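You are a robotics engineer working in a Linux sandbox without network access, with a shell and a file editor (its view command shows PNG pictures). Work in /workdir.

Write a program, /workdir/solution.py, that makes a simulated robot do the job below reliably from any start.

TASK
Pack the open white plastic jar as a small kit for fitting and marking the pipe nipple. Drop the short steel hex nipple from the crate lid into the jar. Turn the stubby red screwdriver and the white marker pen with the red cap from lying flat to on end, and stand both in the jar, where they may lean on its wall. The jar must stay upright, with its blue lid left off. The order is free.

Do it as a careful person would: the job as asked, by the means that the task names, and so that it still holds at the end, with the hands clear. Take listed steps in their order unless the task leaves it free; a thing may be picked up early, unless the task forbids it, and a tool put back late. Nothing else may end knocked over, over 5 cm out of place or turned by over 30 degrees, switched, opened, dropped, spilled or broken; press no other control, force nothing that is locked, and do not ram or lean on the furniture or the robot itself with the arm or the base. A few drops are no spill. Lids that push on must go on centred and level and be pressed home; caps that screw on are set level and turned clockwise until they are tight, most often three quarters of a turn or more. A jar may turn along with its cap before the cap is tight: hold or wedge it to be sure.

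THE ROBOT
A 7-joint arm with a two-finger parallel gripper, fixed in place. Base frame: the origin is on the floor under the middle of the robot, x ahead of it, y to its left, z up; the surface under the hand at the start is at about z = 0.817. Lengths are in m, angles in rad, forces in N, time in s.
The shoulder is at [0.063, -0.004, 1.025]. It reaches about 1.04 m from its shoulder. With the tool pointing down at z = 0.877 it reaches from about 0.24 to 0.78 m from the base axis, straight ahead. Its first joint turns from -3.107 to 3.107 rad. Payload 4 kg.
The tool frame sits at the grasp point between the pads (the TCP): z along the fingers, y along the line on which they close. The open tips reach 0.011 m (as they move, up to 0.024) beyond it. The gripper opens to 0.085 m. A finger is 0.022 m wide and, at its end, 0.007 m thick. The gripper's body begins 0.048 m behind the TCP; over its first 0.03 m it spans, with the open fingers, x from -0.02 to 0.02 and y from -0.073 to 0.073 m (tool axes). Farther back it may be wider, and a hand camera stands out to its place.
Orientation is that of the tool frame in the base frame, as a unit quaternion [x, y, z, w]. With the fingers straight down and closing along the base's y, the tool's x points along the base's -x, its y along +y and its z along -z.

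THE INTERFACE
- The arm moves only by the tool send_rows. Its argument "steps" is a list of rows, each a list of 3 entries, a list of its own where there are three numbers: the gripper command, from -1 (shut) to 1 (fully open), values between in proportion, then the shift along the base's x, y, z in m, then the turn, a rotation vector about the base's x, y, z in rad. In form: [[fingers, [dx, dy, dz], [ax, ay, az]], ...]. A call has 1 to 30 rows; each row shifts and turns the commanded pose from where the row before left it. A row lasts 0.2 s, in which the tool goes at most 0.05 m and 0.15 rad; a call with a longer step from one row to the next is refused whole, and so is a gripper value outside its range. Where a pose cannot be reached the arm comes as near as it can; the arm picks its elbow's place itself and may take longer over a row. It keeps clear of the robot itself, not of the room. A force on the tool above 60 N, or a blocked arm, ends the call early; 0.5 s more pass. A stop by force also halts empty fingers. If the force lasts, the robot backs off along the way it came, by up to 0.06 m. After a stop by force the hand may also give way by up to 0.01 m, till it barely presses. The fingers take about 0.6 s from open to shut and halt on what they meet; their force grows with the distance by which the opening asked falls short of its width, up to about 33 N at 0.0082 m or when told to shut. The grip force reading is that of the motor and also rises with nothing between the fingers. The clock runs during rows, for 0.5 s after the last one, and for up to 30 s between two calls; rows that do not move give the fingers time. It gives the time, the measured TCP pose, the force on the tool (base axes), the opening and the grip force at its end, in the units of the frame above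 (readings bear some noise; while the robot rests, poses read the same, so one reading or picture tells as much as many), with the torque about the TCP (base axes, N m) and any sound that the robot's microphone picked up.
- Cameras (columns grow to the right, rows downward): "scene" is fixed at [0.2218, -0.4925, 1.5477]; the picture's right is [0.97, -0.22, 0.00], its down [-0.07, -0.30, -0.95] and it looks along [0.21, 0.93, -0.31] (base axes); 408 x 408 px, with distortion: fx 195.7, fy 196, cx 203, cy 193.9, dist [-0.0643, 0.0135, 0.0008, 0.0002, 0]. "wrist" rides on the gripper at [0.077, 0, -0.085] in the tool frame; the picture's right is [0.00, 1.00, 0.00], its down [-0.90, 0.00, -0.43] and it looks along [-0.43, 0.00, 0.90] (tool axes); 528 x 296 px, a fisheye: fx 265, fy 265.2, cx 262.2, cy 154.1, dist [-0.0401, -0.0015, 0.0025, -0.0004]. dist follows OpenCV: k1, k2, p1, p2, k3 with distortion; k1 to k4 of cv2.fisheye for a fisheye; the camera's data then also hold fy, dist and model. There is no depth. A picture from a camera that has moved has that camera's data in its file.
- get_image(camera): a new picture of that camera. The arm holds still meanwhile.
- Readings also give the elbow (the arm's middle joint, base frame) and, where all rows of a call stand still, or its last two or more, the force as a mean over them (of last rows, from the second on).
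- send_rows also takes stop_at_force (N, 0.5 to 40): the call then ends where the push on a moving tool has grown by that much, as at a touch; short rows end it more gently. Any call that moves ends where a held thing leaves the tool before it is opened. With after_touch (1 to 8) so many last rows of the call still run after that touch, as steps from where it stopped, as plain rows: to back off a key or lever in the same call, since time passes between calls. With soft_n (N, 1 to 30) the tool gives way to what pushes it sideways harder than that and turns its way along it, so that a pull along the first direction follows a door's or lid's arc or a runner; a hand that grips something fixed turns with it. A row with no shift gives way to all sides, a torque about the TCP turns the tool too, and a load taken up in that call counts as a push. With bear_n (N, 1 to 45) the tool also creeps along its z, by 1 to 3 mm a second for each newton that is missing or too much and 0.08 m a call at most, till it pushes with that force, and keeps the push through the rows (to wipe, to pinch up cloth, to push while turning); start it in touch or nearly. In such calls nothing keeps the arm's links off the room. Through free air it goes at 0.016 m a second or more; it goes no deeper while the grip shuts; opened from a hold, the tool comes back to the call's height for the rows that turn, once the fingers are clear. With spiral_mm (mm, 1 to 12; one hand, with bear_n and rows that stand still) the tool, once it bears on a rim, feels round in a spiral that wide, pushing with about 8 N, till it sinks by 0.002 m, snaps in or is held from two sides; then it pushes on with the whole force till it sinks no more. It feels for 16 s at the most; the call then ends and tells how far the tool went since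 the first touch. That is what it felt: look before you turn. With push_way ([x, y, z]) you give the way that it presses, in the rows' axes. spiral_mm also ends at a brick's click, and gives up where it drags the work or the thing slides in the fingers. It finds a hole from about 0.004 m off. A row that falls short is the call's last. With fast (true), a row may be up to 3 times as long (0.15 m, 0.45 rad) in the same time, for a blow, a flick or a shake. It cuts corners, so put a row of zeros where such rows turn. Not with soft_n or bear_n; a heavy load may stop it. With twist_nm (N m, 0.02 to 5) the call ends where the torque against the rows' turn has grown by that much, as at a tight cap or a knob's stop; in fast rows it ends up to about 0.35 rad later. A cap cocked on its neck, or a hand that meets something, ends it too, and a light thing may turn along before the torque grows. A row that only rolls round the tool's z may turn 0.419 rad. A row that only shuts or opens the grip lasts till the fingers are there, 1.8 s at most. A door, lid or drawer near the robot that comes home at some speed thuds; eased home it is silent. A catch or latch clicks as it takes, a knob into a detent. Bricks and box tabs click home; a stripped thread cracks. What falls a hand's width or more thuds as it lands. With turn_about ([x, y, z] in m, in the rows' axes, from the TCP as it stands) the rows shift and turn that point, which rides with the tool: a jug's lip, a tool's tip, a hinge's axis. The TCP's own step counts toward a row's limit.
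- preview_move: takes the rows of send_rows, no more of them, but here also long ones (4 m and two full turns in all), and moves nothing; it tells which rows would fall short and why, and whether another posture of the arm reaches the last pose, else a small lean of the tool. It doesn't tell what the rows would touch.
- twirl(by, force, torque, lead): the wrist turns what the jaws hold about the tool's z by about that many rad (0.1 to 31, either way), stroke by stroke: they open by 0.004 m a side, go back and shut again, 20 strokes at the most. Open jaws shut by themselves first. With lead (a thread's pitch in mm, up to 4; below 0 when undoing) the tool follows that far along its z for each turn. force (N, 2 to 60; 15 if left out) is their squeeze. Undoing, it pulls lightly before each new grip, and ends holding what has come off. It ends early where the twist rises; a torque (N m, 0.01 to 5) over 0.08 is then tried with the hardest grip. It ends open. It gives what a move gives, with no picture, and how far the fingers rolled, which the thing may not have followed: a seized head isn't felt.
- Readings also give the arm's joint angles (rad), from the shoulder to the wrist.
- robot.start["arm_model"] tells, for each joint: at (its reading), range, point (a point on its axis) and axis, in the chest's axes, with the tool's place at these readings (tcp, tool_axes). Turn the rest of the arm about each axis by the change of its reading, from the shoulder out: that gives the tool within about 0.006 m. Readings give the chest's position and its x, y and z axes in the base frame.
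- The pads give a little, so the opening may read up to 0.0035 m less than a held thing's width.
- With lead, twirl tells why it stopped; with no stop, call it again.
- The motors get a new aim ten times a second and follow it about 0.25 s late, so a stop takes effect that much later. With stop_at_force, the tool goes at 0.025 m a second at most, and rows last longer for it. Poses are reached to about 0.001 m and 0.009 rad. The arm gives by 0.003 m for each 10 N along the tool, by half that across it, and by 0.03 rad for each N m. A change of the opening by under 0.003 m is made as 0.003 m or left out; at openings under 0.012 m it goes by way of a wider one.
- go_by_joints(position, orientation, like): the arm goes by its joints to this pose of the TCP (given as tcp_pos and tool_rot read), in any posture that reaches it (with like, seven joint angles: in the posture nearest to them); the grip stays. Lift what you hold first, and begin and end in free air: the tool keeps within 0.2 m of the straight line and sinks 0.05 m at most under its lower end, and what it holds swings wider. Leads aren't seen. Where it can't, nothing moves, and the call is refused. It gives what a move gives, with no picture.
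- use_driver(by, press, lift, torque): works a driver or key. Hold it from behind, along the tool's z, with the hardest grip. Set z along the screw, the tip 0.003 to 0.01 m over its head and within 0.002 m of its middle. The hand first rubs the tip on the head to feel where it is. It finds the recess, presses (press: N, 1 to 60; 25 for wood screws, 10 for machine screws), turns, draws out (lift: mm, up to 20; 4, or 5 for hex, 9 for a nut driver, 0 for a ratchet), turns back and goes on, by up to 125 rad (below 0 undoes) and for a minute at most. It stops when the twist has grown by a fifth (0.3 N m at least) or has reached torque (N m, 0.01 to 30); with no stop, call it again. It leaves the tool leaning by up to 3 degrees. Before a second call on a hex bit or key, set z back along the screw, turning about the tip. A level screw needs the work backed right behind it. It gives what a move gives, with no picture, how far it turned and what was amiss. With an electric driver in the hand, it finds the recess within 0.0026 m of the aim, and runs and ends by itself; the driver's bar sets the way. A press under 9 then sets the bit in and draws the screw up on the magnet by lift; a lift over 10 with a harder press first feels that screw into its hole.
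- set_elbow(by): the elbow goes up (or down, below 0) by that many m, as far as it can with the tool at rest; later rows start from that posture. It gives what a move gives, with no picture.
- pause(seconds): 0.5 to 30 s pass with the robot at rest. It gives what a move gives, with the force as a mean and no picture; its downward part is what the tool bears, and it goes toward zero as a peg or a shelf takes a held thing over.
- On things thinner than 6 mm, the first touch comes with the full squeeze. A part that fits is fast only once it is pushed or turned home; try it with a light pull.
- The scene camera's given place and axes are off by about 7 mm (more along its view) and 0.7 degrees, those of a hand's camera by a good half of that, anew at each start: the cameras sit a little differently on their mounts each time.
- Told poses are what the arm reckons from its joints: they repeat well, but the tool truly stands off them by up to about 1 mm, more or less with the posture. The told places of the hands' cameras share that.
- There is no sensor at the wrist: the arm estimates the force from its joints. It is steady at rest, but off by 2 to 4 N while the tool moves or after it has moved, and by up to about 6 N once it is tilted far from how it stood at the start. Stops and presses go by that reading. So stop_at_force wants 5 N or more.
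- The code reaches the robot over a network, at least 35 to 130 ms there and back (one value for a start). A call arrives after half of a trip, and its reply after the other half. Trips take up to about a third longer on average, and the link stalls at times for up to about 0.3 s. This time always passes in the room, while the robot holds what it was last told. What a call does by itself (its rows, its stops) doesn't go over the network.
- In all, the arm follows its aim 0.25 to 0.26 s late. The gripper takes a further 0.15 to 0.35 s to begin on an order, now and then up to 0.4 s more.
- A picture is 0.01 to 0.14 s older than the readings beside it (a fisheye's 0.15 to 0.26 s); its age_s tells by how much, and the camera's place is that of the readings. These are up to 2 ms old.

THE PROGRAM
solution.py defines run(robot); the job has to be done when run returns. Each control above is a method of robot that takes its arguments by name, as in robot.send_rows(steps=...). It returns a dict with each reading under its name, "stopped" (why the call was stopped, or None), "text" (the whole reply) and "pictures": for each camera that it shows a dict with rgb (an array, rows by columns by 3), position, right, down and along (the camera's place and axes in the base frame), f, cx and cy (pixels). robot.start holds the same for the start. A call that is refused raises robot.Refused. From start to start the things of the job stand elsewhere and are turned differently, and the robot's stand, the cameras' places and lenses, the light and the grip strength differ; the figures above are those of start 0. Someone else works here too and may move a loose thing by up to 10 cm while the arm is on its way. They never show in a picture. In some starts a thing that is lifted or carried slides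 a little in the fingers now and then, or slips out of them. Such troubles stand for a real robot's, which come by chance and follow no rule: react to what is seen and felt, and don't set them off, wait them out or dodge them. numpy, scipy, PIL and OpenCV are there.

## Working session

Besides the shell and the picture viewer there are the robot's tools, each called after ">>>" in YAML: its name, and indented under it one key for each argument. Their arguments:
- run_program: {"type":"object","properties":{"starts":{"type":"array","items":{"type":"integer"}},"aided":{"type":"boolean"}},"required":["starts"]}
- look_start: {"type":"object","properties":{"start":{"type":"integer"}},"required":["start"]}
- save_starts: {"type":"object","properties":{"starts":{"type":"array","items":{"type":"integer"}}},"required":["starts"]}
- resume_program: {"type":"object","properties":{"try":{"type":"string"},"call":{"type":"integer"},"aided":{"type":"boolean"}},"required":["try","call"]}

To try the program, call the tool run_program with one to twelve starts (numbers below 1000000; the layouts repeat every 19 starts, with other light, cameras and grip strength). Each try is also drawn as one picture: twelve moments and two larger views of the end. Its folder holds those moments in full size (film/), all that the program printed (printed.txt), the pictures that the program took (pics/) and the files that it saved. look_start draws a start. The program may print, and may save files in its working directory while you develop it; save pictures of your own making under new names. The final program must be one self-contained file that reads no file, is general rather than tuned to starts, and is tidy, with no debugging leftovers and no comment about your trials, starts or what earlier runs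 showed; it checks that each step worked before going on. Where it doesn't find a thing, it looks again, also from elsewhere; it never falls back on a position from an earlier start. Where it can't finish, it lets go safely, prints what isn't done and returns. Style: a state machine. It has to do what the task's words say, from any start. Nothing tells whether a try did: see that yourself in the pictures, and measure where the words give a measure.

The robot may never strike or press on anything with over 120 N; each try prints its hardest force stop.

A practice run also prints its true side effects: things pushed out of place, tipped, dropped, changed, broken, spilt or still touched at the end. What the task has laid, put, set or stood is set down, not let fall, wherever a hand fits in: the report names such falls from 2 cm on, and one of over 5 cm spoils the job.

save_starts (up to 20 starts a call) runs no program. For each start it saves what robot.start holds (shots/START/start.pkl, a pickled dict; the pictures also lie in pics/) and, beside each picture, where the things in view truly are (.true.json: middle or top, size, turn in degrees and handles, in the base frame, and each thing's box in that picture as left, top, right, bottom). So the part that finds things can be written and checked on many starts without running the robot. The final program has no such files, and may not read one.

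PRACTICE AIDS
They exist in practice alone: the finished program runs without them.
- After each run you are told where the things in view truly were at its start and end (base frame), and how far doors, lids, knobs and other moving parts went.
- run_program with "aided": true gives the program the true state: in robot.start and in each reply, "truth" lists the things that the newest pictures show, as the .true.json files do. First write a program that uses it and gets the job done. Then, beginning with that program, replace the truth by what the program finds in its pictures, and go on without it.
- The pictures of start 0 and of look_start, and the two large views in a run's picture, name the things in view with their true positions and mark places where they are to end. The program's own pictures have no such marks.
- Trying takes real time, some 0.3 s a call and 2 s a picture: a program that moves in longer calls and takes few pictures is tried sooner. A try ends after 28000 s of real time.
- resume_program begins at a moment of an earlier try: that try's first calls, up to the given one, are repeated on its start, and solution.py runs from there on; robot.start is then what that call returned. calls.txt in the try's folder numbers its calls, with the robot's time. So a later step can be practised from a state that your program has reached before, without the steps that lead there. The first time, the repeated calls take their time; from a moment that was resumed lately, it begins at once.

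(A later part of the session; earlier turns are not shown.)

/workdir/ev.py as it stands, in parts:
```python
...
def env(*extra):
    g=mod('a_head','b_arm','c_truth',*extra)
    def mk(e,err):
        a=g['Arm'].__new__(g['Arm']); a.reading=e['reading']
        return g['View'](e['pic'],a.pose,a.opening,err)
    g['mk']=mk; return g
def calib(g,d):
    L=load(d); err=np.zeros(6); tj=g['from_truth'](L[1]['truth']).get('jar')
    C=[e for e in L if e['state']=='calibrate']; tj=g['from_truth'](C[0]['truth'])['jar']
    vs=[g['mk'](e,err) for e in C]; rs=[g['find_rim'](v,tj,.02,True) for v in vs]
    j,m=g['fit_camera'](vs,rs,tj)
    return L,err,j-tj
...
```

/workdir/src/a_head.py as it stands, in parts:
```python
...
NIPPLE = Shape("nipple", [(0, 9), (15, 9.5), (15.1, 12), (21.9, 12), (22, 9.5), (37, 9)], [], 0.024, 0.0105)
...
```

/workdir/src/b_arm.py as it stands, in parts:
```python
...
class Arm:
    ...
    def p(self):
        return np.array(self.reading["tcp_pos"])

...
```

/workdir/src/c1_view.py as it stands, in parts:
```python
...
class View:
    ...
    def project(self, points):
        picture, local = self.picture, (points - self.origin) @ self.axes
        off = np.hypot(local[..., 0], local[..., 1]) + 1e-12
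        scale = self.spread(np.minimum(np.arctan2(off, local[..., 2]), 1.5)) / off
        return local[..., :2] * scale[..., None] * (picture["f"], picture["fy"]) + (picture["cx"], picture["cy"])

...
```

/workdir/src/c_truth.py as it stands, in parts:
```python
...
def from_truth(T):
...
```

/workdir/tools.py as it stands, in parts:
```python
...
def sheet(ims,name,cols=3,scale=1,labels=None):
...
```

```bash
cd /workdir && cat src/d_plan.py
```

```text
# ------------------------------------------------------------------ planning

class World:
    """Where the jar and the things were last seen."""

    def __init__(self):
        self.jar = None             # middle of the rim
        self.things = {}

    def gap(self, points, radii=0.0, ignore=None):
        """The least distance from these points (or balls) to the jar's wall and to the things."""
        across = np.linalg.norm(points[:, :2] - self.jar[:2], axis=1)
        outside = np.maximum(JAR_BORE - across, across - JAR_RADIUS)
        above = points[:, 2] - JAR_RIM
        gaps = np.where(above > 0, np.hypot(np.maximum(outside, 0), above), outside)
        for shape, thing in self.things.items():
            if shape is not ignore:
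                centres, sizes = thing.balls()
                near = np.linalg.norm(points - thing.centre, axis=1) < shape.half + 0.05
                distance = np.linalg.norm(points[near, None] - centres, axis=2) - sizes
                gaps[near] = np.minimum(gaps[near], distance.min(axis=1))
        return np.min(gaps - radii)

    def in_jar(self, thing):
        lower_end = thing.at(-np.sign(thing.axis[2]) * thing.shape.half)
        return np.linalg.norm(lower_end[:2] - self.jar[:2]) < JAR_RADIUS and lower_end[2] < JAR_RIM - 0.03

    def ceiling(self, ignore=None):
        """The height above which the way is free."""
        return max([JAR_RIM] + [t.highest() for s, t in self.things.items() if s is not ignore]) + 0.02


Grip = namedtuple("Grip", "station turn tilt width opening")    # turn: the hand's yaw less the thing's heading


def grip_pose(thing, grip):
    """The pose whose pads lie across the thing at the grip's station, their corners just off the ground."""
    point = thing.at(grip.station)
    below = thing.shape.rest + grip.station * np.sin(thing.shape.slope) - 0.0012
    past = min((below - 0.011 * abs(np.sin(grip.tilt))) / np.cos(grip.tilt), 0.014)
    pose = Pose(point, heading(thing.axis) + grip.turn, grip.tilt)
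    return pose.shifted((past - finger_reach(grip.width)) * pose.R[:, 2])


def upper_end(load):
    """The end (+1 or -1) of a rod, given in the tool frame, that is in the fingers and will be on top."""
    return -np.sign(load.axis[0] + load.axis[2])


def standing_pose(load, yaw, foot, top):
    """The pose that holds the rod (tool frame) with its free end on `foot`, pointing at `top`."""
    end, way = upper_end(load), unit(top - foot)
    tilt = np.arctan2(-end * load.axis[0], -end * load.axis[2]) - np.arcsin(way @ level(yaw))
    pose = Pose(np.zeros(3), yaw, tilt, -np.arctan2(way @ level(yaw + np.pi / 2), way[2]))
    return pose.shifted(foot - pose.R @ load.at(-end * load.shape.half))


def packing_grips(shape):
    """Grips from which a thing can go straight into the jar, the best first."""
    if shape is NIPPLE:
        sides = [Grip(0, turn, rad(tilt), 0.024, 0.034) for tilt in (0, -15, 15, -30, 30, -42) for turn in (0, np.pi)]
        ends = [Grip(0, turn, rad(tilt), 0.037, 0.048) for tilt in (0, -15, 15, -30, 30, -42) for turn in rad([90, 270])]
        return sides + ends
    if shape is SCREWDRIVER:
        return [Grip(0.028, 0, rad(tilt), 0.036, 0.056) for tilt in (-52, -47, -56)]
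    return [Grip(0.040 * end, turn, rad(tilt), 0.018, 0.038)
            for tilt in (-40, -34) for end, turn in ((-1, np.pi), (1, 0))]


def turning_grips(shape):
    """Grips for moving a rod on the bench, the best first."""
    stations = (0.020, 0.028, -0.015) if shape is SCREWDRIVER else (0, -0.02, 0.02, -0.045, 0.045)
    return [Grip(s, turn, rad(tilt), 2 * shape.radius(s), 2 * shape.radius(s) + margin)
            for margin in (0.02, 0.01) for s in stations for tilt in (0, -15, 15, -30, 30, -45) for turn in (0, np.pi)]


class Planner:
    """Chooses grips, ways and release poses that the arm reaches and that touch nothing."""

    def __init__(self, arm, world):
        self.arm, self.world = arm, world
        self.hulls = {}

    def hull(self, pose, opening):
        key = round(opening, 3)
        if key not in self.hulls:
            self.hulls[key] = hand_points(key)
        return pose.p + self.hulls[key] @ pose.R.T

    def raised(self, pose, height, load=None):
        """The pose, lifted till hand and load (given in the tool frame) are above that height."""
        lowest = self.hull(pose, 0.03)[:, 2].min()
        if load:
            lowest = min(lowest, load.in_base(pose).lowest())
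        return pose.shifted(max(0.0, height - lowest) * UP)

    def route(self, a, b, height, load=None):
        """Poses up from a, across above that height and down to b; None where the joints forbid it."""
        top_a, top_b = self.raised(a, height, load), self.raised(b, height, load)
        best, best_slack = None, 0.03
        for tilt in (None, rad(-15), 0.0, rad(-30), rad(15)):
            stops = [top_a, top_b]
            if tilt is not None:
                stops[1:1] = [top_a._replace(tilt=tilt), top_b._replace(tilt=tilt)]
            poses = [self.raised(pose, height, load)
                     for start, end in zip(stops, stops[1:]) for pose in self.arm.sweep(start, end)]
            slack = self.arm.slack(*poses[1:], b)
            if slack > best_slack:
                best, best_slack = poses + [b], slack
            if slack > 0.12:
                break
        return best

    def view_pose(self, point, height):
        """A pose with the camera that high above the point, looking down as nearly as the arm can."""
        bearing = self.arm.polar(point)[0]
        for back in (0, 0.05, 0.1, 0.15, 0.2, -0.05, -0.1):
            for tilt in rad([-25, -35, -12, 0]):
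                pose = Pose(np.zeros(3), bearing + np.pi, tilt)
                pose = pose.shifted((*point[:2], height) - pose.R @ CAMERA_MOUNT - back * level(bearing))
                if self.arm.slack(pose) > 0.1:
                    return pose
        return None

    def aimed_pose(self, point, distance, roll, tilt, aside):
        """A pose that shows the point from that distance, `aside` (right, down) of the picture's middle."""
        pose = Pose(np.zeros(3), self.arm.polar(point)[0] + np.pi + roll, tilt)
        return pose.shifted(point - pose.R @ (CAMERA_MOUNT + CAMERA_AXES @ (*aside, distance)))

    def rate_grip(self, thing, grip):
        """Room for the hand (m) and for the joints (rad) on the way down to this grip."""
        pose = grip_pose(thing, grip)
        slack = self.arm.slack(pose, self.raised(pose, self.world.ceiling()))
        if slack <= 0:
            return -1.0, slack
        hull = self.hull(pose, grip.opening)
        if hull[(hull - pose.p) @ pose.R[:, 2] < -0.04, 2].min() < thing.lowest() + 0.012:
            return -1.0, slack
        return self.world.gap(hull, ignore=thing.shape), slack

    def choose_grip(self, thing, grips, gap=0.008, slack=0.12):
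        for grip in grips:
            room = self.rate_grip(thing, grip)
            if room[0] > gap and room[1] > slack:
                return grip
        return None

    def choose_lay(self, thing, grip, is_bare):
        """A place and heading near by where the rod, held in that grip, can be laid for packing."""
        shape = thing.shape
        held, start = thing.at(grip.station), grip_pose(thing, grip)
        load = thing.in_tool(start)
        options = []
        for distance in (0, 0.03, 0.06, 0.09, 0.12, 0.16):
            for way in np.linspace(0, 2 * np.pi, 12 if distance else 1, endpoint=False):
                spot = held + distance * level(way)
                bearing = self.arm.polar(spot)[0]
                for side in rad([90, -90, 110, -110, 130, -130, 70, -70]):
                    axis = level(bearing + side)
                    swing = np.arccos(np.clip(axis @ unit(thing.axis * (1, 1, 0)), -1, 1))
                    cost = distance + 0.01 * swing + 0.03 * abs(abs(side) - rad(100))
                    options.append((cost, shape.lying(spot - grip.station * axis, bearing + side)))
        for margin in (0.04, 0.02):
            for _, laid in sorted(options, key=lambda option: option[0]):
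                if not is_bare(laid, margin) or self.world.gap(*laid.balls(), ignore=shape) < margin:
                    continue
                end = grip_pose(laid, grip)
                if (self.choose_grip(laid, [grip], 0.01) and self.choose_grip(laid, packing_grips(shape), 0.02, 0.2)
                        and self.route(start, end, self.world.ceiling(), load)):
                    return laid
        return None

    def choose_foot(self, shape, end, avoid):
        """The place on the jar's floor, as near the middle as may be, where the rod has room to go down."""
        best, best_score = None, -np.inf
        for x in np.arange(-0.027, 0.0271, 0.0015):
            for y in np.arange(-0.027, 0.0271, 0.0015):
                off = np.hypot(x, y)
                foot = np.append(self.world.jar[:2] + (x, y), JAR_FLOOR)
                if off > 0.028 or any(np.linalg.norm((x, y) - spot) < 0.008 for spot in avoid):
                    continue
                way = unit(np.array([-x, -y, 0.075])) if shape is SCREWDRIVER else UP
                gap = self.world.gap(*Thing(shape, foot + shape.half * way, end * way).balls(), ignore=shape)
                score = 10 * min(gap, 0.006) - off
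                if score > best_score:
                    best, best_score = foot, score
        return best

    def choose_stand(self, load, start, avoid):
        """Poses for going into the jar and for letting go of the rod (tool frame), or None.

        The marker stands on its flat end wherever there is room.  The screwdriver is safe from
        skidding only with its tip in the middle: it goes in beside the nipple and edges it away.
        """
        world, shape = self.world, load.shape
        first = self.choose_foot(shape, upper_end(load), avoid)
        last, lean = (np.append(world.jar[:2], JAR_FLOOR), 0.007) if shape is SCREWDRIVER else (first, 0.0)
        height, options = world.ceiling(shape), []
        for yaw in rad(np.arange(0, 360, 10)):
            poses = [standing_pose(load, yaw, foot, last + 0.075 * UP + lean * level(yaw)) for foot in (first, last)]
            slack = self.arm.slack(*poses, *(self.raised(pose, height, load) for pose in poses))
            if slack > 0.06:
                gaps = [world.gap(self.hull(pose, shape.width + more), ignore=shape)
                        for pose, more in zip(poses, (0, 0.007))]
                roll = [(p.yaw - self.arm.polar(p.p)[0]) % (2 * np.pi) for p in (start, poses[1])]
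                score = 150 * np.minimum(gaps, 0.005).sum() + 3 * min(slack, 0.4) - 0.15 * abs(roll[0] - roll[1])
                if min(gaps) > -0.003:
                    options.append((score, poses))
        for _, poses in sorted(options, key=lambda option: -option[0]):
            if self.route(start, self.raised(poses[1], height, load), height, load):
                return poses
        return None

    def choose_drop(self, load, opening, start):
        """The pose that holds the nipple (tool frame) deep in the jar, to one side of its middle."""
        bearing = self.arm.polar(self.world.jar)[0]
        roll = np.clip((start.yaw - self.arm.polar(start.p)[0]) % (2 * np.pi), rad(60), rad(300))
        pose = Pose(self.world.jar + 0.04 * UP, bearing + roll, 0.0)
        pose = pose.shifted(0.006 * pose.R[:, 0])
        while pose.p[2] > JAR_FLOOR + 0.04:
            lower = pose.shifted(-0.002 * UP)
            if min(self.world.gap(self.hull(lower, opening), ignore=NIPPLE),
                   self.world.gap(*load.in_base(lower).balls(), ignore=NIPPLE)) < 0.003:
                break
            pose = lower
        return pose
```

```bash
cd /workdir && cat src/e_job.py src/c_truth.py src/z_debug.py
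```

```text
# ------------------------------------------------------------------ the job

class Job:
    """The state machine: each state is a method that returns the next one, or None at the end."""

    ORDER = (NIPPLE, SCREWDRIVER, MARKER)
    TRIES = 9                   # for each thing
    MAX_LEAN = rad(38)
    CALIBRATION_VIEWS = ((0.27, 0, -25, (0, 0)), (0.19, 85, -25, (0.11, -0.03)), (0.19, 85, 0, (-0.07, -0.02)),
                         (0.17, 0, -15, (0, 0.02)), (0.19, -85, -25, (-0.11, -0.03)), (0.21, -85, -45, (0.07, -0.04)))

    def __init__(self, robot):
        self.arm, self.world = Arm(robot), World()
        self.planner, self.eyes = Planner(self.arm, self.world), Eyes(robot, self.arm)
        self.home = self.arm.polar(self.arm.p)[0]
        self.tries = dict.fromkeys(self.ORDER, 0)
        self.packed = set()
        self.shape = self.grip = self.lay = self.load = self.entry = self.release = None
        self.views = []
        self.failed_grips, self.blocked_feet = [], []

    # -- moves

    def travel(self, pose):
        """Go over everything to the pose."""
        arm = self.arm
        height = self.world.ceiling(self.load and self.shape)
        for _ in range(2):
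            route = self.planner.route(arm.pose, pose, height, self.load)
            if route and arm.follow(route):
                return True
            if self.load and not self.holding():
                return False
            free = [self.planner.raised(p, height + 0.06, self.load) for p in (arm.pose, pose)]
            arm.follow(free[:1])
            if arm.slack(free[1]) < 0 or not arm.swing(free[1]):
                free[1] = self.planner.view_pose(0.45 * level(arm.polar(pose.p)[0]), BENCH + 0.42)
                arm.swing(free[1])
        return False

    def look_from(self, point, height):
        pose = self.planner.view_pose(point, height)
        if pose is None or not self.travel(self.planner.raised(pose, self.world.ceiling())):
            return []
        if abs(self.arm.reading["joint angles"][2]) > 0.3 and self.arm.p[2] > self.world.ceiling() + 0.07:
            self.arm.swing(self.arm.pose)
        return [self.eyes.look()]

    def look_closely(self, point):
        """Two views from above, a little apart."""
        side = 0.04 * level(self.arm.polar(point)[0] + np.pi / 2)
        return self.look_from(point + side, BENCH + 0.3) + self.look_from(point - side, BENCH + 0.26)

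    def holding(self):
        return self.grip.width - 0.007 < self.arm.opening < self.grip.width + 0.005

    def let_go(self):
        """Open a little and draw the fingers back along their length."""
        self.arm.grip(self.arm.opening + 0.007)
        self.load = None
        pose = self.arm.pose
        self.arm.follow([pose.shifted(0.01 * UP - 0.05 * pose.R[:, 2])], step=0.012)

    # -- states

    def survey(self):
        """Look round till the jar and both rods have been seen."""
        self.arm.swing(self.planner.view_pose(self.arm.shoulder + 0.4 * level(self.home), BENCH + 0.36))
        for offset in rad([0, -45, 45, -90, 90, -22, 22, -68, 68]):
            for view in self.look_from(self.arm.shoulder + 0.4 * level(self.home + offset), BENCH + 0.34):
                self.eyes.note(view, self.world)
            if self.world.jar is not None and SCREWDRIVER in self.world.things and MARKER in self.world.things:
                break
        if self.world.jar is None:
            print("The jar was not found.")
            return self.finish
        return self.calibrate

    def calibrate(self):
        """Look at the jar's rim from several sides to learn how the camera really sits on the hand."""
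        views = []
        for distance, roll, tilt, aside in self.CALIBRATION_VIEWS:
            pose = self.planner.aimed_pose(self.world.jar, distance, rad(roll), rad(tilt), aside)
            pose = self.planner.raised(pose, self.world.ceiling() + 0.02)
            if self.arm.slack(pose) > 0.05 and self.travel(pose):
                views.append(self.eyes.look())
        return self.choose if self.eyes.calibrate(views, self.world) else self.survey

    def choose(self):
        """Take up the first thing that is not in the jar yet."""
        self.load = None
        for shape in self.ORDER:
            if shape not in self.packed and self.tries[shape] < self.TRIES:
                if shape is not self.shape:
                    self.failed_grips, self.blocked_feet = [], []
                self.shape = shape
                self.tries[shape] += 1
                return self.locate
        return self.finish

    def search_points(self):
        known = self.world.things.get(self.shape)
        if known:
            yield known.centre
        for distance in (0.66, 0.4) if self.shape is NIPPLE else (0.4, 0.66):
            for offset in rad([0, -35, 35, -70, 70]):
                yield self.arm.shoulder + distance * level(self.home + offset)

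    def locate(self):
        """Find the thing where it was last seen or, failing that, anywhere on the bench."""
        shape, world = self.shape, self.world
        self.arm.grip(0.085)
        for point in list(self.search_points()):
            for view in self.look_from(point, BENCH + 0.3):
                self.eyes.note(view, world)
                for guess in self.eyes.guesses(view, shape, world):
                    views = self.look_closely(guess.centre)
                    thing = self.eyes.measure(views, guess, world)
                    if thing:
                        world.things[shape] = thing
                        self.views = views
                        return self.inspect if world.in_jar(thing) else self.plan
        world.things.pop(shape, None)
        self.tries[shape] += 3
        return self.inspect

    def plan(self):
        """Choose a grip that packs the thing or, if there is none, one that lays it better."""
        thing, planner = self.world.things[self.shape], self.planner
        self.lay = None
        packing = [g for g in packing_grips(self.shape) if g not in self.failed_grips]
        turning = [g for g in turning_grips(self.shape) if g not in self.failed_grips and self.shape is not NIPPLE]
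        for gap, slack in ((0.008, 0.12), (0.002, 0.06), (-0.006, 0.06)):
            self.grip = planner.choose_grip(thing, packing, gap, slack)
            if self.grip:
                return self.pick
            for grip in turning:
                if planner.choose_grip(thing, [grip], gap, slack):
                    self.grip = grip
                    self.lay = planner.choose_lay(thing, grip, self.eyes.bare_test(self.views, self.world, thing))
                    if self.lay:
                        return self.pick
        self.failed_grips = []
        self.tries[self.shape] += 2
        return self.choose

    def pick(self):
        """Hover, make sure that the thing still lies there, grip it and lift it."""
        arm, grip, thing = self.arm, self.grip, self.world.things[self.shape]
        arm.grip(grip.opening)
        hover = grip_pose(thing, grip).shifted(0.06 * UP)
        if not self.travel(self.planner.raised(hover, self.world.ceiling())):
            self.failed_grips.append(grip)
            return self.choose
        for height in (None, 0.045):
            if height:
                arm.follow([grip_pose(thing, grip).shifted(height * UP)])
            view = self.eyes.look()
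            thing = self.eyes.confirm(view, self.views, thing, self.world)
            if thing is None:
                return self.choose
        self.world.things[self.shape] = thing
        pose = grip_pose(thing, grip)
        arm.follow([pose.shifted(0.035 * UP)])
        arm.lower(pose)
        if arm.p[2] < pose.p[2] + 0.004:
            arm.grip(0)
            if self.holding():
                self.load = thing.in_tool(arm.pose)
                self.load = self.load._replace(centre=self.load.centre * (1, 0, 1))
                arm.follow([arm.pose.shifted(0.025 * UP)], step=0.015)
                return self.turn if self.lay else self.carry
            arm.grip(grip.opening)
        self.failed_grips.append(grip)
        arm.follow([arm.pose.shifted(0.05 * UP)])
        return self.choose

    def lost(self):
        """The thing has left the fingers: look for it from where it fell."""
        print(f"The {self.shape.name} slipped out of the fingers.")
        self.world.things[self.shape] = self.shape.lying(self.arm.p, 0.0)
        return self.choose

    def turn(self):
        """Lay the rod down with its new heading."""
        arm, world, load = self.arm, self.world, self.load
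        end = grip_pose(self.lay, self.grip)
        above = end.shifted(0.025 * UP)
        route = self.planner.route(arm.pose, above, max(BENCH, world.things[self.shape].lowest()) + 0.02, load)
        if route and all(min(world.gap(self.planner.hull(p, arm.opening), ignore=self.shape),
                             world.gap(*load.in_base(p).balls(), ignore=self.shape)) > 0.004 for p in route[2:]):
            arrived = self.holding() and arm.follow(route)
        else:
            arrived = self.holding() and self.travel(above)
        if not self.holding():
            return self.lost
        if not arrived:
            self.failed_grips.append(self.grip)
        return self.set_down

    def set_down(self):
        """Lower the thing till it touches the bench, and let go."""
        arm = self.arm
        arm.lower(arm.pose.shifted((LID - 0.005 - self.load.in_base(arm.pose).lowest()) * UP))
        self.world.things[self.shape] = self.load.in_base(arm.pose)
        arm.grip(self.grip.opening)
        self.load = None
        arm.follow([arm.pose.shifted(0.05 * UP)], step=0.02)
        return self.choose

    def aim(self):
        """Choose how to go into the jar and where to let go, for the load as it now sits in the fingers."""
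        if self.shape is NIPPLE:
            poses = [self.planner.choose_drop(self.load, self.arm.opening + 0.006, self.arm.pose)] * 2
        else:
            poses = self.planner.choose_stand(self.load, self.arm.pose, self.blocked_feet)
        self.entry, self.release = poses or (None, None)
        return poses is not None

    def carry(self):
        """Bring the thing beside the jar, look at both, then bring it over the jar and look again."""
        world, height = self.world, self.world.ceiling(self.shape)
        if not self.holding():
            return self.lost
        if not self.aim():
            return self.put_back
        beside = world.jar + 0.07 * level(self.arm.polar(world.jar)[0]) + 0.04 * level(self.release.yaw)
        for goal in (Pose(beside, self.release.yaw, 0.0), None):
            arrived = self.travel(self.planner.raised(goal or self.release, height, self.load))
            if not self.holding():
                return self.lost
            if not arrived:
                return self.put_back
            view = self.eyes.look()
            self.load = self.eyes.in_hand(view, self.load)
            if goal and not self.eyes.follow_jar(view, world, self.load) or not self.aim():
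                return self.put_back
        return self.drop if self.shape is NIPPLE else self.stand

    def put_back(self):
        """Take the thing back to where it lay."""
        self.failed_grips.append(self.grip)
        self.travel(grip_pose(self.world.things[self.shape], self.grip).shifted(0.03 * UP))
        return self.set_down if self.holding() else self.lost

    def drop(self):
        """Reach into the jar and let the nipple go."""
        arm = self.arm
        arm.follow([self.planner.raised(self.release, JAR_RIM + 0.008, self.load)])
        arm.lower(self.release)
        self.world.things[NIPPLE] = self.load.in_base(arm.pose)
        self.let_go()
        return self.inspect

    def stand(self):
        """Lower the rod till it touches the jar's floor, bring its foot into place, and let go."""
        arm, entry, release = self.arm, self.entry, self.release
        above = [self.planner.raised(pose, self.world.ceiling(self.shape), self.load) for pose in (release, entry)]
        if not (self.travel(above[0]) and arm.follow(above[1:])):
            return self.put_back if self.holding() else self.lost
        arm.lower(entry.shifted(-0.004 * UP))
        if not self.holding():
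            self.world.things.pop(self.shape)
            self.load = None
            arm.follow(above[::-1])
            return self.inspect
        short = (arm.p[2] - entry.p[2]) * UP
        if short[2] > 0.008:
            foot = self.load.in_base(entry).at(-upper_end(self.load) * self.shape.half)
            self.blocked_feet.append(foot[:2] - self.world.jar[:2])
            arm.follow(above[::-1], step=0.02)
            return self.carry if len(self.blocked_feet) < 4 else self.put_back
        if np.linalg.norm(entry.R - release.R) > 0.02:
            arm.follow([pose.shifted(short + 0.003 * UP) for pose in (entry, release)], step=0.002, turn=0.02)
            arm.follow([release.shifted(short)], step=0.002)
        self.world.things[self.shape] = self.load.in_base(arm.pose)
        self.let_go()
        return self.inspect

    def inspect(self):
        """Look into the jar and note what is packed."""
        self.load = None
        self.arm.follow([self.planner.raised(self.arm.pose, self.world.ceiling())])
        self.arm.grip(0.085)
        side = 0.025 * level(self.arm.polar(self.world.jar)[0] + np.pi / 2)
        views = []
        for shift in (side, 0, -side):
            views += self.look_from(self.world.jar + shift, BENCH + 0.3)
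        self.eyes.contents(views, self.world)
        self.packed = {shape for shape, thing in self.world.things.items()
                       if self.world.in_jar(thing) and (shape is NIPPLE or thing.lean() < self.MAX_LEAN)}
        for shape, thing in self.world.things.items():
            if self.world.in_jar(thing) and shape not in self.packed:
                self.tries[shape] = self.TRIES
        return self.choose

    def finish(self):
        """Take the hand clear and tell what is left undone."""
        self.arm.follow([self.planner.raised(self.arm.pose, self.world.ceiling() + 0.08)])
        undone = [shape.name for shape in self.ORDER if shape not in self.packed]
        print("Not packed: " + ", ".join(undone) + "." if undone else "All three things are in the jar.")


def run(robot):
    state = Job(robot).survey
    while state:
        state = state()

CAMERA_MOUNT = np.array([0.077, 0.0, -0.085])
CAMERA_AXES = np.array([[0, 1, 0], [-0.902, 0, -0.432], [-0.432, 0, 0.902]]).T
def from_truth(T):
    T={t['name']:t for t in T}; out={}
    if 'white parts jar' in T: out['jar']=np.array([*T['white parts jar']['centre'][:2],JAR_RIM])
    t=T.get('steel hex nipple')
    if t: out[NIPPLE]=Thing(NIPPLE,np.array(t['centre']),level(rad(t['yaw']+90)) if abs(t['tilt']-90)<45 else UP)
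    t=T.get('stubby screwdriver')
    if t:
        ax=unit(np.array(t['handles'][0])-t['centre'])
        if abs(ax[2])<0.5: ax=-level(rad(t['yaw']))*np.hypot(*ax[:2])+ax[2]*UP
        u=unit(UP-ax*ax[2]); k=np.clip(np.cos(rad(t['tilt']))/max(u[2],0.1),-1,1)
        out[SCREWDRIVER]=Thing(SCREWDRIVER,np.array(t['centre'])-0.0022*k*u,unit(ax+k*0.114*u))
    t=T.get('marker pen'); c=T.get('marker cap')
    if t:
        ax=unit(np.array(c['centre'])-t['centre']) if c else level(rad(t['yaw']-90))
        out[MARKER]=Thing(MARKER,np.array(t['centre'])+0.0055*ax,ax)
    return out
class Eyes:
    def __init__(s,robot,arm): s.robot,s.arm=robot,arm
    def look(s):
        r=s.robot.get_image(camera='wrist'); return from_truth(r['truth'])
    def calibrate(s,vs,w): return True
    def note(s,v,w):
        if 'jar' in v: w.jar=v['jar']
        for sh in (SCREWDRIVER,MARKER):
            if sh in v: w.things[sh]=v[sh]
    def guesses(s,v,sh,w): return [v[sh]] if sh in v else []
    def measure(s,vs,g,w):
        for v in vs: s.note(v,w)
        return vs[-1].get(g.shape)
    def confirm(s,v,vs,t,w):
        n=v.get(t.shape)
        if n is None or np.linalg.norm(n.centre-t.centre)>0.01: return None
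        return n if n.axis@t.axis>0 else n._replace(axis=-n.axis)
    def bare_test(s,vs,w,t):
        m=s.marker0
        def f(laid,margin):
            d=np.array([m.axis@(p-m.centre) for p in laid.at(np.array([-1,1])*laid.shape.half)])
            return d.max()<0.18-margin and d.min()>-0.115+margin/2
        return f
    def in_hand(s,v,load): return v[load.shape].in_tool(s.arm.pose) if load.shape in v and load.shape is MARKER else load
    def follow_jar(s,v,w,load):
        if 'jar' in v: w.jar=v['jar']
        return True
    def contents(s,vs,w):
        for v in vs:
            s.note(v,w)
            if NIPPLE in v: w.things[NIPPLE]=v[NIPPLE]
_note=Eyes.note
def note2(s,v,w):
    if MARKER in v and not hasattr(s,'marker0'): s.marker0=v[MARKER]._replace(axis=level(np.pi) if v[MARKER].centre[1]>0 else level(np.pi/2))
    _note(s,v,w)
Eyes.note=note2

import pickle, sys, traceback, time as _time
class _Spy:
    def __init__(s,robot): s.r=robot; s.start=robot.start; s.Refused=robot.Refused; s.log=[]; s.last=robot.start; s.state=''; s.n=0; s.verbose=[]
    def __getattr__(s,name):
        f=getattr(s.r,name)
        def g(**k):
            r=f(**k); s.n+=1
            if name=='get_image':
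                import cv2
                p=dict(r['pictures'][k['camera']]); p['png']=cv2.imencode('.png',p.pop('rgb'))[1].tobytes()
                s.log.append(dict(state=s.state,call=s.n,pic=p,truth=r.get('truth'),reading={a:b for a,b in s.last.items() if a not in('pictures','truth')},shape=s.job.shape and s.job.shape.name,held=s.job.load is not None))
            elif 'tcp_pos' in r:
                s.last=r
                bad='out of reach' in r['text']
                if r['stopped'] or bad: print('    call',s.n,name,'|',(r['stopped'] or '')[:70],'|','SHORT' if bad else '',r['tcp_pos'],r['grip_width'],r['contact_force'],r['joint angles'] if bad else '')
                elif name=='go_by_joints': print('    call',s.n,'by joints')
            return r
        return g
def _d(t): return '%s c=%s hd=%.0f pitch=%.0f'%(t.shape.name[:3],np.round(t.centre,4).tolist(),np.degrees(heading(t.axis)),np.degrees(np.arcsin(np.clip(t.axis[2],-1,1))))
def run(robot):
    spy=_Spy(robot); job=Job(spy); spy.job=job; state=job.survey
    if '_resume' in globals(): state=_resume(job)
    try:
        while state:
            spy.state=n=state.__name__; t0=_time.process_time()
            state=state()
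            extra=''
            if n=='locate' and job.shape in job.world.things: extra=_d(job.world.things[job.shape])+' jar %s'%np.round(job.world.jar[:2],4)
            if n=='plan': extra='%s lay %s'%(job.grip and np.round([job.grip.station,np.degrees(job.grip.turn),np.degrees(job.grip.tilt),job.grip.opening],3).tolist(),job.lay and _d(job.lay))
            if n in('pick','carry') and job.load: extra='w %.4f load %s'%(job.arm.opening,_d(job.load))
            if n=='pick' and job.shape in job.world.things: extra+=' at '+_d(job.world.things[job.shape])
            if n in('stand','drop') and job.shape in job.world.things: extra=_d(job.world.things[job.shape])+' off %s tilt %.0f'%(np.round(job.world.things[job.shape].centre[:2]-job.world.jar[:2],4),np.degrees(job.release.tilt))+' yaw %.0f entry %.0f %.0f'%(np.degrees(job.release.yaw),np.degrees(job.entry.tilt),np.degrees(job.entry.bank))
            if n=='inspect': extra='jar %s '%np.round(job.world.jar[:2],4)+' | '.join(_d(t) for t in job.world.things.values() if job.world.in_jar(t))
            if n!='choose': print('[%d %.0fs cpu%.1f] %s %s'%(spy.n,spy.last['time'],_time.process_time()-t0,n,extra))
    finally:
        pickle.dump(spy.log,open('log.pkl','wb'))
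        print('\n'*3+' '*2400+'.')
```

```bash
cd /workdir && cat src/c1_view.py src/c2_rod.py ev.py lg.py off.py tools.py show.sh
```

```text
# ------------------------------------------------------------------ pictures

CAMERA_MOUNT = np.array([0.077, 0.0, -0.085])
CAMERA_AXES = np.array([[0, 1, 0], [-0.902, 0, -0.432], [-0.432, 0, 0.902]]).T      # right, down, along


class View:
    """A picture of the wrist camera.  `error` is how the camera sits off its told place (shift, turn)."""

    def __init__(self, picture, pose, opening, error):
        self.picture, self.pose, self.opening, self.error = picture, pose, opening, error
        self.rgb = picture["rgb"].astype(np.float32)
        self.told_axes = np.column_stack([picture[key] for key in ("right", "down", "along")])
        self.free = self.find_free()
        red, green, blue = self.rgb.transpose(2, 0, 1)
        excess = red - green - 0.6 * np.maximum(green - blue, 0)
        self.red = np.clip(np.minimum((excess / (red + green + 20) - 0.1) / 0.15,
                                      excess / (0.8 * np.maximum(cv2.dilate(excess, np.ones((5, 5))), 1))), 0, 1)

    @property
    def origin(self):
        return self.picture["position"] + self.told_axes @ self.error[:3]

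    @property
    def axes(self):
        return self.told_axes @ cv2.Rodrigues(self.error[3:])[0]

    def spread(self, angle):
        """The fisheye's distance from the picture's middle, in focal lengths, at an angle off its axis."""
        return angle * (1 + angle ** 2 * np.polyval(self.picture["dist"][::-1], angle ** 2))

    def project(self, points):
        picture, local = self.picture, (points - self.origin) @ self.axes
        off = np.hypot(local[..., 0], local[..., 1]) + 1e-12
        scale = self.spread(np.minimum(np.arctan2(off, local[..., 2]), 1.5)) / off
        return local[..., :2] * scale[..., None] * (picture["f"], picture["fy"]) + (picture["cx"], picture["cy"])

    def on_plane(self, pixels, height):
        """Where the rays through these pixels meet a level plane."""
        picture, angles = self.picture, np.linspace(0, 1.5, 300)
        flat = (np.asarray(pixels) - (picture["cx"], picture["cy"])) / (picture["f"], picture["fy"])
        angle = np.interp(np.linalg.norm(flat, axis=-1, keepdims=True), self.spread(angles), angles)
        rays = np.concatenate([np.sin(angle) * unit(flat), np.cos(angle)], axis=-1) @ self.axes.T
        return self.origin + rays * (height - self.origin[2]) / np.minimum(rays[..., 2:], -0.05)

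    def find_free(self):
        """1 for the pixels that show the room, 0 for the hand and the lens's dark corners."""
        free = np.zeros(self.rgb.shape[:2], np.float32)
        cv2.circle(free, (int(self.picture["cx"]), int(self.picture["cy"])), int(1.01 * self.picture["f"]), 1, -1)
        hand = hand_points(self.opening)
        depth = finger_reach(self.opening) - hand[:, 2]
        pixels = self.project(self.pose.p + hand @ self.pose.R.T).astype(np.int32)
        for near, far in ((0, 0.013), (0.01, 0.04), (0.038, 0.09)):
            for side in (1, -1):
                part = (depth > near - 1e-6) & (depth < far) & (side * hand[:, 1] >= 0) & (hand[:, 0] < 0.04)
                cv2.fillConvexPoly(free, cv2.convexHull(pixels[part]), 0)
        return free

    def sample(self, image, points):
        """The image's values where these points (a 2-d array of them) show."""
        pixels = self.project(points).astype(np.float32)
        return cv2.remap(image, pixels[..., 0], pixels[..., 1], cv2.INTER_LINEAR)

    def shows(self, points):
        return self.sample(self.free, np.reshape(points, (1, -1, 3)))[0] > 0.99


def level_grid(centre, half, step):
    """A square of points round the centre; rows run along y and columns along x."""
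    ticks = np.arange(-int(half / step), int(half / step) + 1) * step
    return centre + np.stack([*np.meshgrid(ticks, ticks), np.zeros((len(ticks),) * 2)], axis=-1)


def shifted(image, by):
    """The image as seen `by` (columns, rows) further on."""
    move = np.array([[1, 0, -by[0]], [0, 1, -by[1]]], float)
    return cv2.warpAffine(image, move, image.shape[1::-1], flags=cv2.INTER_NEAREST, borderMode=cv2.BORDER_REPLICATE)


def peaks(image, count, apart, least):
    """Rows and columns of the highest local peaks."""
    tops = np.argwhere((image >= cv2.dilate(image, np.ones((2 * apart + 1,) * 2))) & (image > least))
    return sorted(map(tuple, tops), key=lambda spot: -image[spot])[:count]


# ------------------------------------------------------------------ finding the jar

RIM = 0.0402                    # radius of the bright line on top of the wall
Rim = namedtuple("Rim", "centre pixels share")      # share: how much of the ring was seen


def ridge(inner, middle, outer):
    return middle - np.maximum(inner, outer) / 2 - (inner + outer) / 4


def trace_rim(view, centre, radius, free_size):
    """Follow the rim's bright line near a guess."""
    ways, light, circle = ring(72), view.rgb[..., 1:].mean(axis=2), np.array([*centre[:2], radius])
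    for reach in (0.003, 0.0015):
        offsets = np.arange(-reach - 0.002, reach + 0.0021, 0.0002)
        points = (*circle[:2], JAR_RIM) + ways[:, None] * (circle[2] + offsets[:, None])
        profile = view.sample(light, points)
        strength = ridge(profile[:, :-20], profile[:, 10:-10], profile[:, 20:])
        found = points[np.arange(len(ways)), strength.argmax(axis=1) + 10]
        found = found[(strength.max(axis=1) > 2) & view.shows(found)]
        if len(found) < 12:
            return None
        fit = least_squares(lambda c: np.append(np.linalg.norm(found[:, :2] - c[:2], axis=1) - c[2],
                                                (c[2] - RIM) * (0.01 if free_size else 10)),
                            circle, loss="cauchy", f_scale=0.0005, x_scale=0.001)
        circle, on_line = fit.x, np.abs(fit.fun[:-1]) < 0.0007
    return Rim(np.append(circle[:2], JAR_RIM), view.project(found[on_line]), on_line.sum() / len(ways))


def find_rim(view, near, reach, free_size=False):
    """The best thin bright ring of the jar's size, with a pale and plain inside, within reach of a point."""
    step = 0.00125
    grid = level_grid(np.append(near[:2], JAR_RIM), reach + 0.045, step)
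    rgb, free = view.sample(view.rgb, grid), view.sample(view.free, grid) > 0.99
    light = cv2.GaussianBlur(rgb[..., 1:].mean(axis=2), (0, 0), 0.5)
    radii = [0.033] + (list(np.arange(0.0365, 0.0446, 0.002)) if free_size else [RIM])
    votes = np.zeros((len(radii), *light.shape), np.float32)
    for way in ring(24)[:12, :2]:
        line = np.clip(ridge(shifted(light, -2 * way), light, shifted(light, 2 * way)) - 2, 0, 6) * free
        line = cv2.dilate(line, cv2.getStructuringElement(cv2.MORPH_CROSS, (3, 3))) / (24 * 6)
        for vote, radius in zip(votes, radii):
            vote += shifted(line, radius / step * way) + shifted(line, -radius / step * way)
    pale = (np.ptp(rgb, axis=2) < 0.22 * rgb.max(axis=2)) * (light > 45).astype(np.float32)
    collar = np.abs(np.linalg.norm(level_grid(np.zeros(3), 0.036, step), axis=2) - 0.033) < 0.003
    score = (votes[1:] - 0.7 * votes[0]) * np.minimum(cv2.filter2D(pale, -1, collar / collar.sum()) / 0.5, 1)
    rims = [trace_rim(view, grid[spot], radius, free_size)
            for radius, layer in zip(radii[1:], score) for spot in peaks(layer, 3, 3, 0.7 * score.max())]
    return max(filter(None, rims), key=lambda rim: rim.share, default=None)


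def fit_camera(views, rims, jar):
    """Set the views' shared camera error so that all of them show one rim; gives its middle and the misfit."""
    error = views[0].error

    def misses(x):
        error[:] = x[:6]
        rings = [np.linalg.norm(view.on_plane(rim.pixels, JAR_RIM)[:, :2] - x[6:], axis=1) - RIM
                 for view, rim in zip(views, rims)]
        return np.concatenate([*rings, 0.002 * x[:6] / (0.004, 0.004, 0.008, 0.008, 0.008, 0.008)])

    x = least_squares(misses, np.append(np.zeros(6), jar[:2]), x_scale=0.001).x
    return np.append(x[6:], JAR_RIM), np.sqrt(np.mean(misses(x) ** 2))


# ------------------------------------------------------------------ finding the rods

class Patch:
    """The part of a view round a point, at about a millimetre a pixel, to compare models with."""

    FINE = 4                    # models are drawn this many times finer

    def __init__(self, view, points, margin):
        self.view = view
        per_metre = view.picture["f"] / np.linalg.norm(points.mean(axis=0) - view.origin)
        self.scale = min(1.0, 1000 / per_metre)
        pixels, limit = view.project(points), view.red.shape[::-1]
        self.corner = np.clip(pixels.min(axis=0) - margin * per_metre, 0, np.subtract(limit, 8)).astype(int)
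        far = np.clip(pixels.max(axis=0) + margin * per_metre, self.corner + 8, limit).astype(int)
        window = np.s_[self.corner[1]:far[1], self.corner[0]:far[0]]
        self.red, self.free = (cv2.resize(image[window], None, fx=self.scale, fy=self.scale, interpolation=cv2.INTER_AREA)
                               for image in (view.red, view.free))

    def draw(self, things):
        """How red each pixel would be with these things in view."""
        canvas, pieces = np.zeros(np.multiply(self.red.shape, self.FINE), np.uint8), []
        for thing in things:
            pixels = (self.view.project(thing.hoops()) - self.corner + 0.5) * self.scale * self.FINE - 0.5
            pixels = (8 * pixels).astype(np.int32)
            middles = thing.at((thing.shape.stations[1:] + thing.shape.stations[:-1]) / 2)
            distances = np.linalg.norm(middles - self.view.origin, axis=1)
            pieces += [(distances[k], pixels[k:k + 2].reshape(-1, 2), red) for k, red in enumerate(thing.shape.red)]
        for _, pixels, red in sorted(pieces, key=lambda piece: -piece[0]):
            cv2.fillConvexPoly(canvas, cv2.convexHull(pixels), 255 * red, shift=3)
        return cv2.resize(canvas, self.red.shape[::-1], interpolation=cv2.INTER_AREA).astype(np.float32) / 255

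    def misfit(self, things, blur):
        return cv2.GaussianBlur((self.draw(things) - self.red) * self.free, (0, 0), blur).ravel()


def fit_rod(patches, rod, spreads, others=(), blurs=(3, 1.2)):
    """Move the rod till its red parts match.  Each spread is a likely move: (shift of middle, change of axis)."""
    spreads = np.reshape(spreads, (-1, 6))
    steps = 0.0005 / np.linalg.norm(spreads * (1, 1, 1, 0.04, 0.04, 0.04), axis=1)

    def moved(x):
        move = x @ spreads
        return Thing(rod.shape, rod.centre + move[:3], unit(rod.axis + move[3:]))

    def misfit(x, blur):
        return np.concatenate([0.5 * patch.misfit([moved(x), *others], blur) for patch in patches] + [x])

    x = np.zeros(len(spreads))
    for blur in blurs:
        now = misfit(x, blur)
        for _ in range(6):
            slopes = np.array([(misfit(x + step, blur) - now) / step.sum() for step in np.diag(steps)])
            change = np.linalg.solve(slopes @ slopes.T, -slopes @ now)
            trials = [(x + share * change, misfit(x + share * change, blur)) for share in (1, 2)]
            best = min(trials, key=lambda trial: trial[1] @ trial[1])
            if best[1] @ best[1] > 0.998 * now @ now:
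                break
            x, now = best
    return moved(x), now @ now


def red_match(patches, rod, others=()):
    """The overlap (0 to 1) of the red that is seen at the rod with the red that it should show."""
    both = either = 0.0
    for patch in patches:
        rest = patch.draw(others)
        own = np.maximum(patch.draw([rod, *others]) - rest, 0) * patch.free
        seen = np.maximum(patch.red - rest, 0) * patch.free * cv2.dilate(own, np.ones((7, 7)))
        both, either = both + np.minimum(own, seen).sum(), either + np.maximum(own, seen).sum()
    return both / max(either, 40.0 * len(patches))


def level_moves(rod, shift, turn):
    """The spreads of a thing that may slide and swivel on the ground."""
    return [(shift, 0, 0, 0, 0, 0), (0, shift, 0, 0, 0, 0), (0, 0, 0, *(turn * np.cross(UP, rod.axis)))]


def free_moves(rod, shift, turn):
    side = unit(np.cross(UP + 1e-6, rod.axis))
    return [(*way, 0, 0, 0) for way in shift * np.eye(3)] + [(0, 0, 0, *(turn * way))
                                                            for way in (side, np.cross(rod.axis, side))]
import sys; sys.path.insert(0,'/workdir')
from off import *; from lg import *; from tools import sheet
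import glob, time
def env(*extra):
    g=mod('a_head','b_arm','c_truth',*extra)
    def mk(e,err):
        a=g['Arm'].__new__(g['Arm']); a.reading=e['reading']
        return g['View'](e['pic'],a.pose,a.opening,err)
    g['mk']=mk; return g
def calib(g,d):
    L=load(d); err=np.zeros(6); tj=g['from_truth'](L[1]['truth']).get('jar')
    C=[e for e in L if e['state']=='calibrate']; tj=g['from_truth'](C[0]['truth'])['jar']
    vs=[g['mk'](e,err) for e in C]; rs=[g['find_rim'](v,tj,.02,True) for v in vs]
    j,m=g['fit_camera'](vs,rs,tj)
    return L,err,j-tj
def overlay(g,v,things,k=4,margin=.015,gamma=1):
    P=np.vstack([t.hoops().reshape(-1,3) for t in things]); px=v.project(P); m=margin*265/np.linalg.norm(P.mean(0)-v.origin)
    a=np.clip(px.min(0)-m,0,(520,288)).astype(int); b=np.clip(px.max(0)+m,a+4,(528,296)).astype(int)
    if k>20: k=k/max(b-a)
    im=cv2.resize((255*(v.rgb[a[1]:b[1],a[0]:b[0]]/255)**gamma).astype(np.uint8),None,fx=k,fy=k,interpolation=cv2.INTER_CUBIC)
    lab=np.zeros(im.shape[:2],np.uint8); pieces=[]
    for t in things:
        q=((v.project(t.hoops())-a+.5)*k-.5).round().astype(np.int32); mid=t.at((t.shape.stations[1:]+t.shape.stations[:-1])/2)
        pieces+=[(np.linalg.norm(mid[i]-v.origin),q[i:i+2].reshape(-1,2),1+r) for i,r in enumerate(t.shape.red)]
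    for _,q,c in sorted(pieces,key=lambda p:-p[0]): cv2.fillConvexPoly(lab,cv2.convexHull(q),int(c))
    e=(lab!=np.roll(lab,1,0))|(lab!=np.roll(lab,1,1)); im[e]=(0,255,0)
    return im
import pickle, numpy as np, cv2
def load(d):
    L=pickle.load(open(d+'/log.pkl','rb'))
    for e in L:
        if 'png' in e['pic']: e['pic']['rgb']=cv2.imdecode(np.frombuffer(e['pic'].pop('png'),np.uint8),1)
    return L
import pickle, numpy as np
def mod(*parts):
    g={}
    exec(compile(''.join(open('src/'+p+'.py').read() for p in parts),'sol','exec'),g); return g
class Fake:
    class Refused(Exception): pass
    def __init__(s,k): s.start=pickle.load(open('shots/%d/start.pkl'%k,'rb'))
import numpy as np, cv2, pickle, json, glob
def sheet(ims,name,cols=3,scale=1,labels=None):
    ims=[cv2.resize(np.ascontiguousarray(i),None,fx=scale,fy=scale,interpolation=cv2.INTER_CUBIC) if scale!=1 else np.ascontiguousarray(i).copy() for i in ims]
    ims=[np.dstack([i]*3) if i.ndim==2 else i for i in ims]
    h=max(i.shape[0] for i in ims); w=max(i.shape[1] for i in ims)
    out=np.zeros((h*((len(ims)+cols-1)//cols),w*cols,3),np.uint8)
    for k,i in enumerate(ims):
        cv2.putText(i,str(k if labels is None else labels[k]),(3,14),0,0.5,(255,255,0),1)
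        out[k//cols*h:k//cols*h+i.shape[0],k%cols*w:k%cols*w+i.shape[1]]=i
    cv2.imwrite(name,out[:,:,::-1])
def project(pic,P):
    d=np.asarray(P,float)-pic['position']
    x,y,z=d@pic['right'],d@pic['down'],d@pic['along']
    k=pic['dist']
    if pic['model']=='fisheye':
        r=np.hypot(x,y)+1e-12; t=np.arctan2(r,z); t2=t*t
        s=t*(1+t2*(k[0]+t2*(k[1]+t2*(k[2]+t2*k[3]))))/r
        a,b=x*s,y*s
    else:
        a,b=x/z,y/z; r2=a*a+b*b; s=1+r2*(k[0]+r2*(k[1]+r2*k[4]))
        a,b=a*s+2*k[2]*a*b+k[3]*(r2+2*a*a),b*s+k[2]*(r2+2*b*b)+2*k[3]*a*b
    return np.stack([pic['cx']+pic['f']*a,pic['cy']+pic['fy']*b],-1)
def ortho(pic,c,half,res,z):
    n=int(round(2*half/res)); g=(np.arange(n)-(n-1)/2)*res
    X,Y=np.meshgrid(c[0]+g,c[1]+g,indexing='ij')
    uv=project(pic,np.stack([X,Y,np.full_like(X,z)],-1)).astype(np.float32)
    return cv2.remap(pic['rgb'],uv[...,0],uv[...,1],cv2.INTER_CUBIC)
def grid(im,res,step=0.01):
    im=im.copy(); n=im.shape[0]; c=(n-1)/2
    for k in range(-30,31):
        for l in range(-30,31):
            cv2.circle(im,(int(round(c+k*step/res)),int(round(c+l*step/res))),2 if (k or l) else 4,(0,255,0),-1)
    return im
#!/bin/bash
for d in "$@"; do echo == $d; cut -c1-200 $d/printed.txt | grep -v '^\s*\.\?$' | grep -v 'by joints' | grep -v 'as much as was' ; done
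```

```bash
cd /workdir && ls; ls runs shots | head -80; ls tmp; cat tmp/t6.py; ./show.sh runs/015_start2; ls shots/0 shots/0/pics
```

```text
__pycache__
build.sh
ev.py
exp1.py
exp2.py
exp3.py
explib.py
kin.py
lg.py
off.py
pics
runs
shots
show.sh
solution.py
src
start0
tmp
tools.py
runs:
002_start1
003_start0
004_start0
005_start19
005_start38
005_start57
006_start38
007_start0
007_start1
008_start1
008_start2
008_start3
008_start4
009_start2
010_start2
011_start2
012_start2
013_start2
014_start2
015_start2
015_start3
015_start5
015_start6
015_start7
015_start8

shots:
0
1
10
11
12
13
14
15
16
17
18
2
3
4
5
6
7
8
9
a.png
b.png
feas.py
fing.py
queue.json
s0.png
t.py
t1.py
t2.py
t3.py
t4.py
t5.py
t6.py
w0.png
w1.png
x1.py
import sys; sys.path.insert(0,'.')
from ev import *
g=env('c1_view','c2_rod'); globals().update(g)
ims=[]
for d in sorted(glob.glob('runs/015*')):
    L,err,dj=calib(g,d); print(d,(dj*1000).round(1))
    for i,e in enumerate(L):
        if e['state'] in('locate','pick') and e['shape']!='nipple':
            sh=SCREWDRIVER if e['shape'][0]=='s' else MARKER; T=from_truth(e['truth']).get(sh)
            if T is None or i>34: continue
            v=mk(e,err); t0=time.process_time(); r=sh.lying(T.centre+(.003,-.003,0),heading(T.axis)+.1); P=[Patch(v,r.hoops().reshape(-1,3),.015)]
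            f,c=fit_rod(P,r,level_moves(r,.01,.3)); dd=(f.centre-T.centre)*1000
            print('  ',i,e['state'],sh.name[:3],'along %.1f side %.1f hd %.1f match %.2f t %.2f'%(dd@level(heading(T.axis)),dd@level(heading(T.axis)+np.pi/2),np.degrees((heading(f.axis)-heading(T.axis)+3)%(2*np.pi)-3),red_match(P,f),time.process_time()-t0))
            if e['state']=='pick' and L[i+1]['state']!='pick' or (L[i+1]['state']=='pick' and e['state']=='locate'): ims.append(overlay(g,v,[f],380))
sheet(ims[:16],'tmp/a.png',4)
== runs/015_start2
[3 8s cpu0.1] survey 
[15 30s cpu0.2] calibrate 
[23 44s cpu0.1] locate nip c=[0.732, 0.281, 0.81] hd=178 pitch=0 jar [0.321 0.272]
[23 44s cpu0.0] plan [0.0, 0.0, -15.0, 0.034] lay None
[32 54s cpu0.1] pick w 0.0240 load nip c=[-0.0003, -0.0, 0.018] hd=-180 pitch=-15 at nip c=[0.732, 0.281, 0.81] hd=178 pitch=0
[36 60s cpu0.1] carry w 0.0228 load nip c=[-0.0003, -0.0, 0.018] hd=-180 pitch=-15
[40 67s cpu0.0] drop nip c=[0.327, 0.2746, 0.8754] hd=-161 pitch=15 off [0.006  0.0026] tilt 0 yaw 199 entry 0 0
[48 75s cpu0.1] inspect jar [0.315 0.27 ] nip c=[0.296, 0.262, 0.831] hd=-158 pitch=0
[56 84s cpu0.1] locate scr c=[0.509, 0.218, 0.8308] hd=-49 pitch=7 jar [0.315 0.27 ]
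[56 84s cpu0.0] plan [0.028, 0.0, -52.0, 0.056] lay None
    call 65 send_rows | stopped in row 3: the held thing left the tool; the commanded pose is  |  [0.5342, 0.1894, 0.8723] 0.0 [1.2, 0.8, 0.6] 
[65 98s cpu0.1] pick w 0.0000 load scr c=[0.014, -0.0, 0.0358] hd=180 pitch=-58 at scr c=[0.509, 0.218, 0.8308] hd=-49 pitch=7
[65 98s cpu0.0] carry w 0.0000 load scr c=[0.014, -0.0, 0.0358] hd=180 pitch=-58
The screwdriver slipped out of the fingers.
[65 98s cpu0.0] lost 
[72 108s cpu0.1] locate scr c=[0.507, 0.218, 0.8308] hd=-52 pitch=7 jar [0.315 0.27 ]
[72 108s cpu0.0] plan [0.028, 0.0, -52.0, 0.056] lay None
[81 121s cpu0.1] pick w 0.0356 load scr c=[0.0155, 0.0, 0.0365] hd=180 pitch=-58 at scr c=[0.507, 0.218, 0.8308] hd=-52 pitch=7
[85 127s cpu0.7] carry w 0.0352 load scr c=[0.0155, 0.0, 0.0365] hd=180 pitch=-58
[92 142s cpu0.1] stand scr c=[0.3178, 0.2676, 0.8699] hd=-48 pitch=85 off [ 0.0028 -0.0024] tilt 26 yaw 310 entry 25 10
[101 155s cpu0.1] inspect jar [0.316 0.269] scr c=[0.322, 0.2604, 0.8682] hd=-58 pitch=75 | nip c=[0.297, 0.261, 0.831] hd=-158 pitch=0
[108 162s cpu0.1] locate mar c=[0.4555, 0.4699, 0.8259] hd=-179 pitch=-1 jar [0.316 0.269]
[108 162s cpu0.0] plan [0.04, 0.0, -40.0, 0.038] lay None
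[117 173s cpu0.1] pick w 0.0200 load mar c=[0.0306, 0.0, 0.0484] hd=-180 pitch=-39 at mar c=[0.4555, 0.4699, 0.8259] hd=-179 pitch=-1
[121 180s cpu0.9] carry w 0.0200 load mar c=[0.0306, 0.0003, 0.0484] hd=-179 pitch=-39
[126 192s cpu0.1] stand mar c=[0.3178, 0.2884, 0.8876] hd=45 pitch=89 off [0.0018 0.0194] tilt 51 yaw 120 entry 51 -0
[134 203s cpu0.1] inspect jar [0.316 0.269] scr c=[0.3221, 0.2605, 0.8682] hd=-53 pitch=73 | mar c=[0.3169, 0.289, 0.8875] hd=180 pitch=89 | nip c=[0.297, 0.261, 0.831] hd=-158 pitch=0
All three things are in the jar.
[135 204s cpu0.0] finish 
shots/0:
pics
start.pkl

shots/0/pics:
000_scene.json
000_scene.png
000_scene.true.json
000_wrist.json
000_wrist.png
000_wrist.true.json
```

View /workdir/start0/pics/000_scene.png

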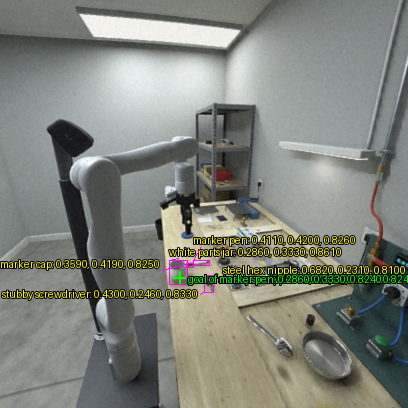

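```bash
cd /workdir && cat > tmp/t7.py <<'EOF'
import sys; sys.path.insert(0,'.')
from ev import *
g=env('c1_view','c2_rod'); globals().update(g)
ims=[]
for d in sorted(glob.glob('runs/015*')):
    L,err,dj=calib(g,d)
    E=[e for e in L if e['state']=='locate' and e['shape']=='nipple']
    e=E[2]; v=mk(e,err); T=from_truth(e['truth'])[NIPPLE]
    im=v.rgb.astype(np.uint8).copy(); p=v.project(T.centre).astype(int); cv2.circle(im,tuple(p.tolist()),26,(0,255,0),1)
    ims.append(im)
sheet(ims,'tmp/a.png',2,1.5)
EOF
python3 tmp/t7.py
```

```text
(no output)
```

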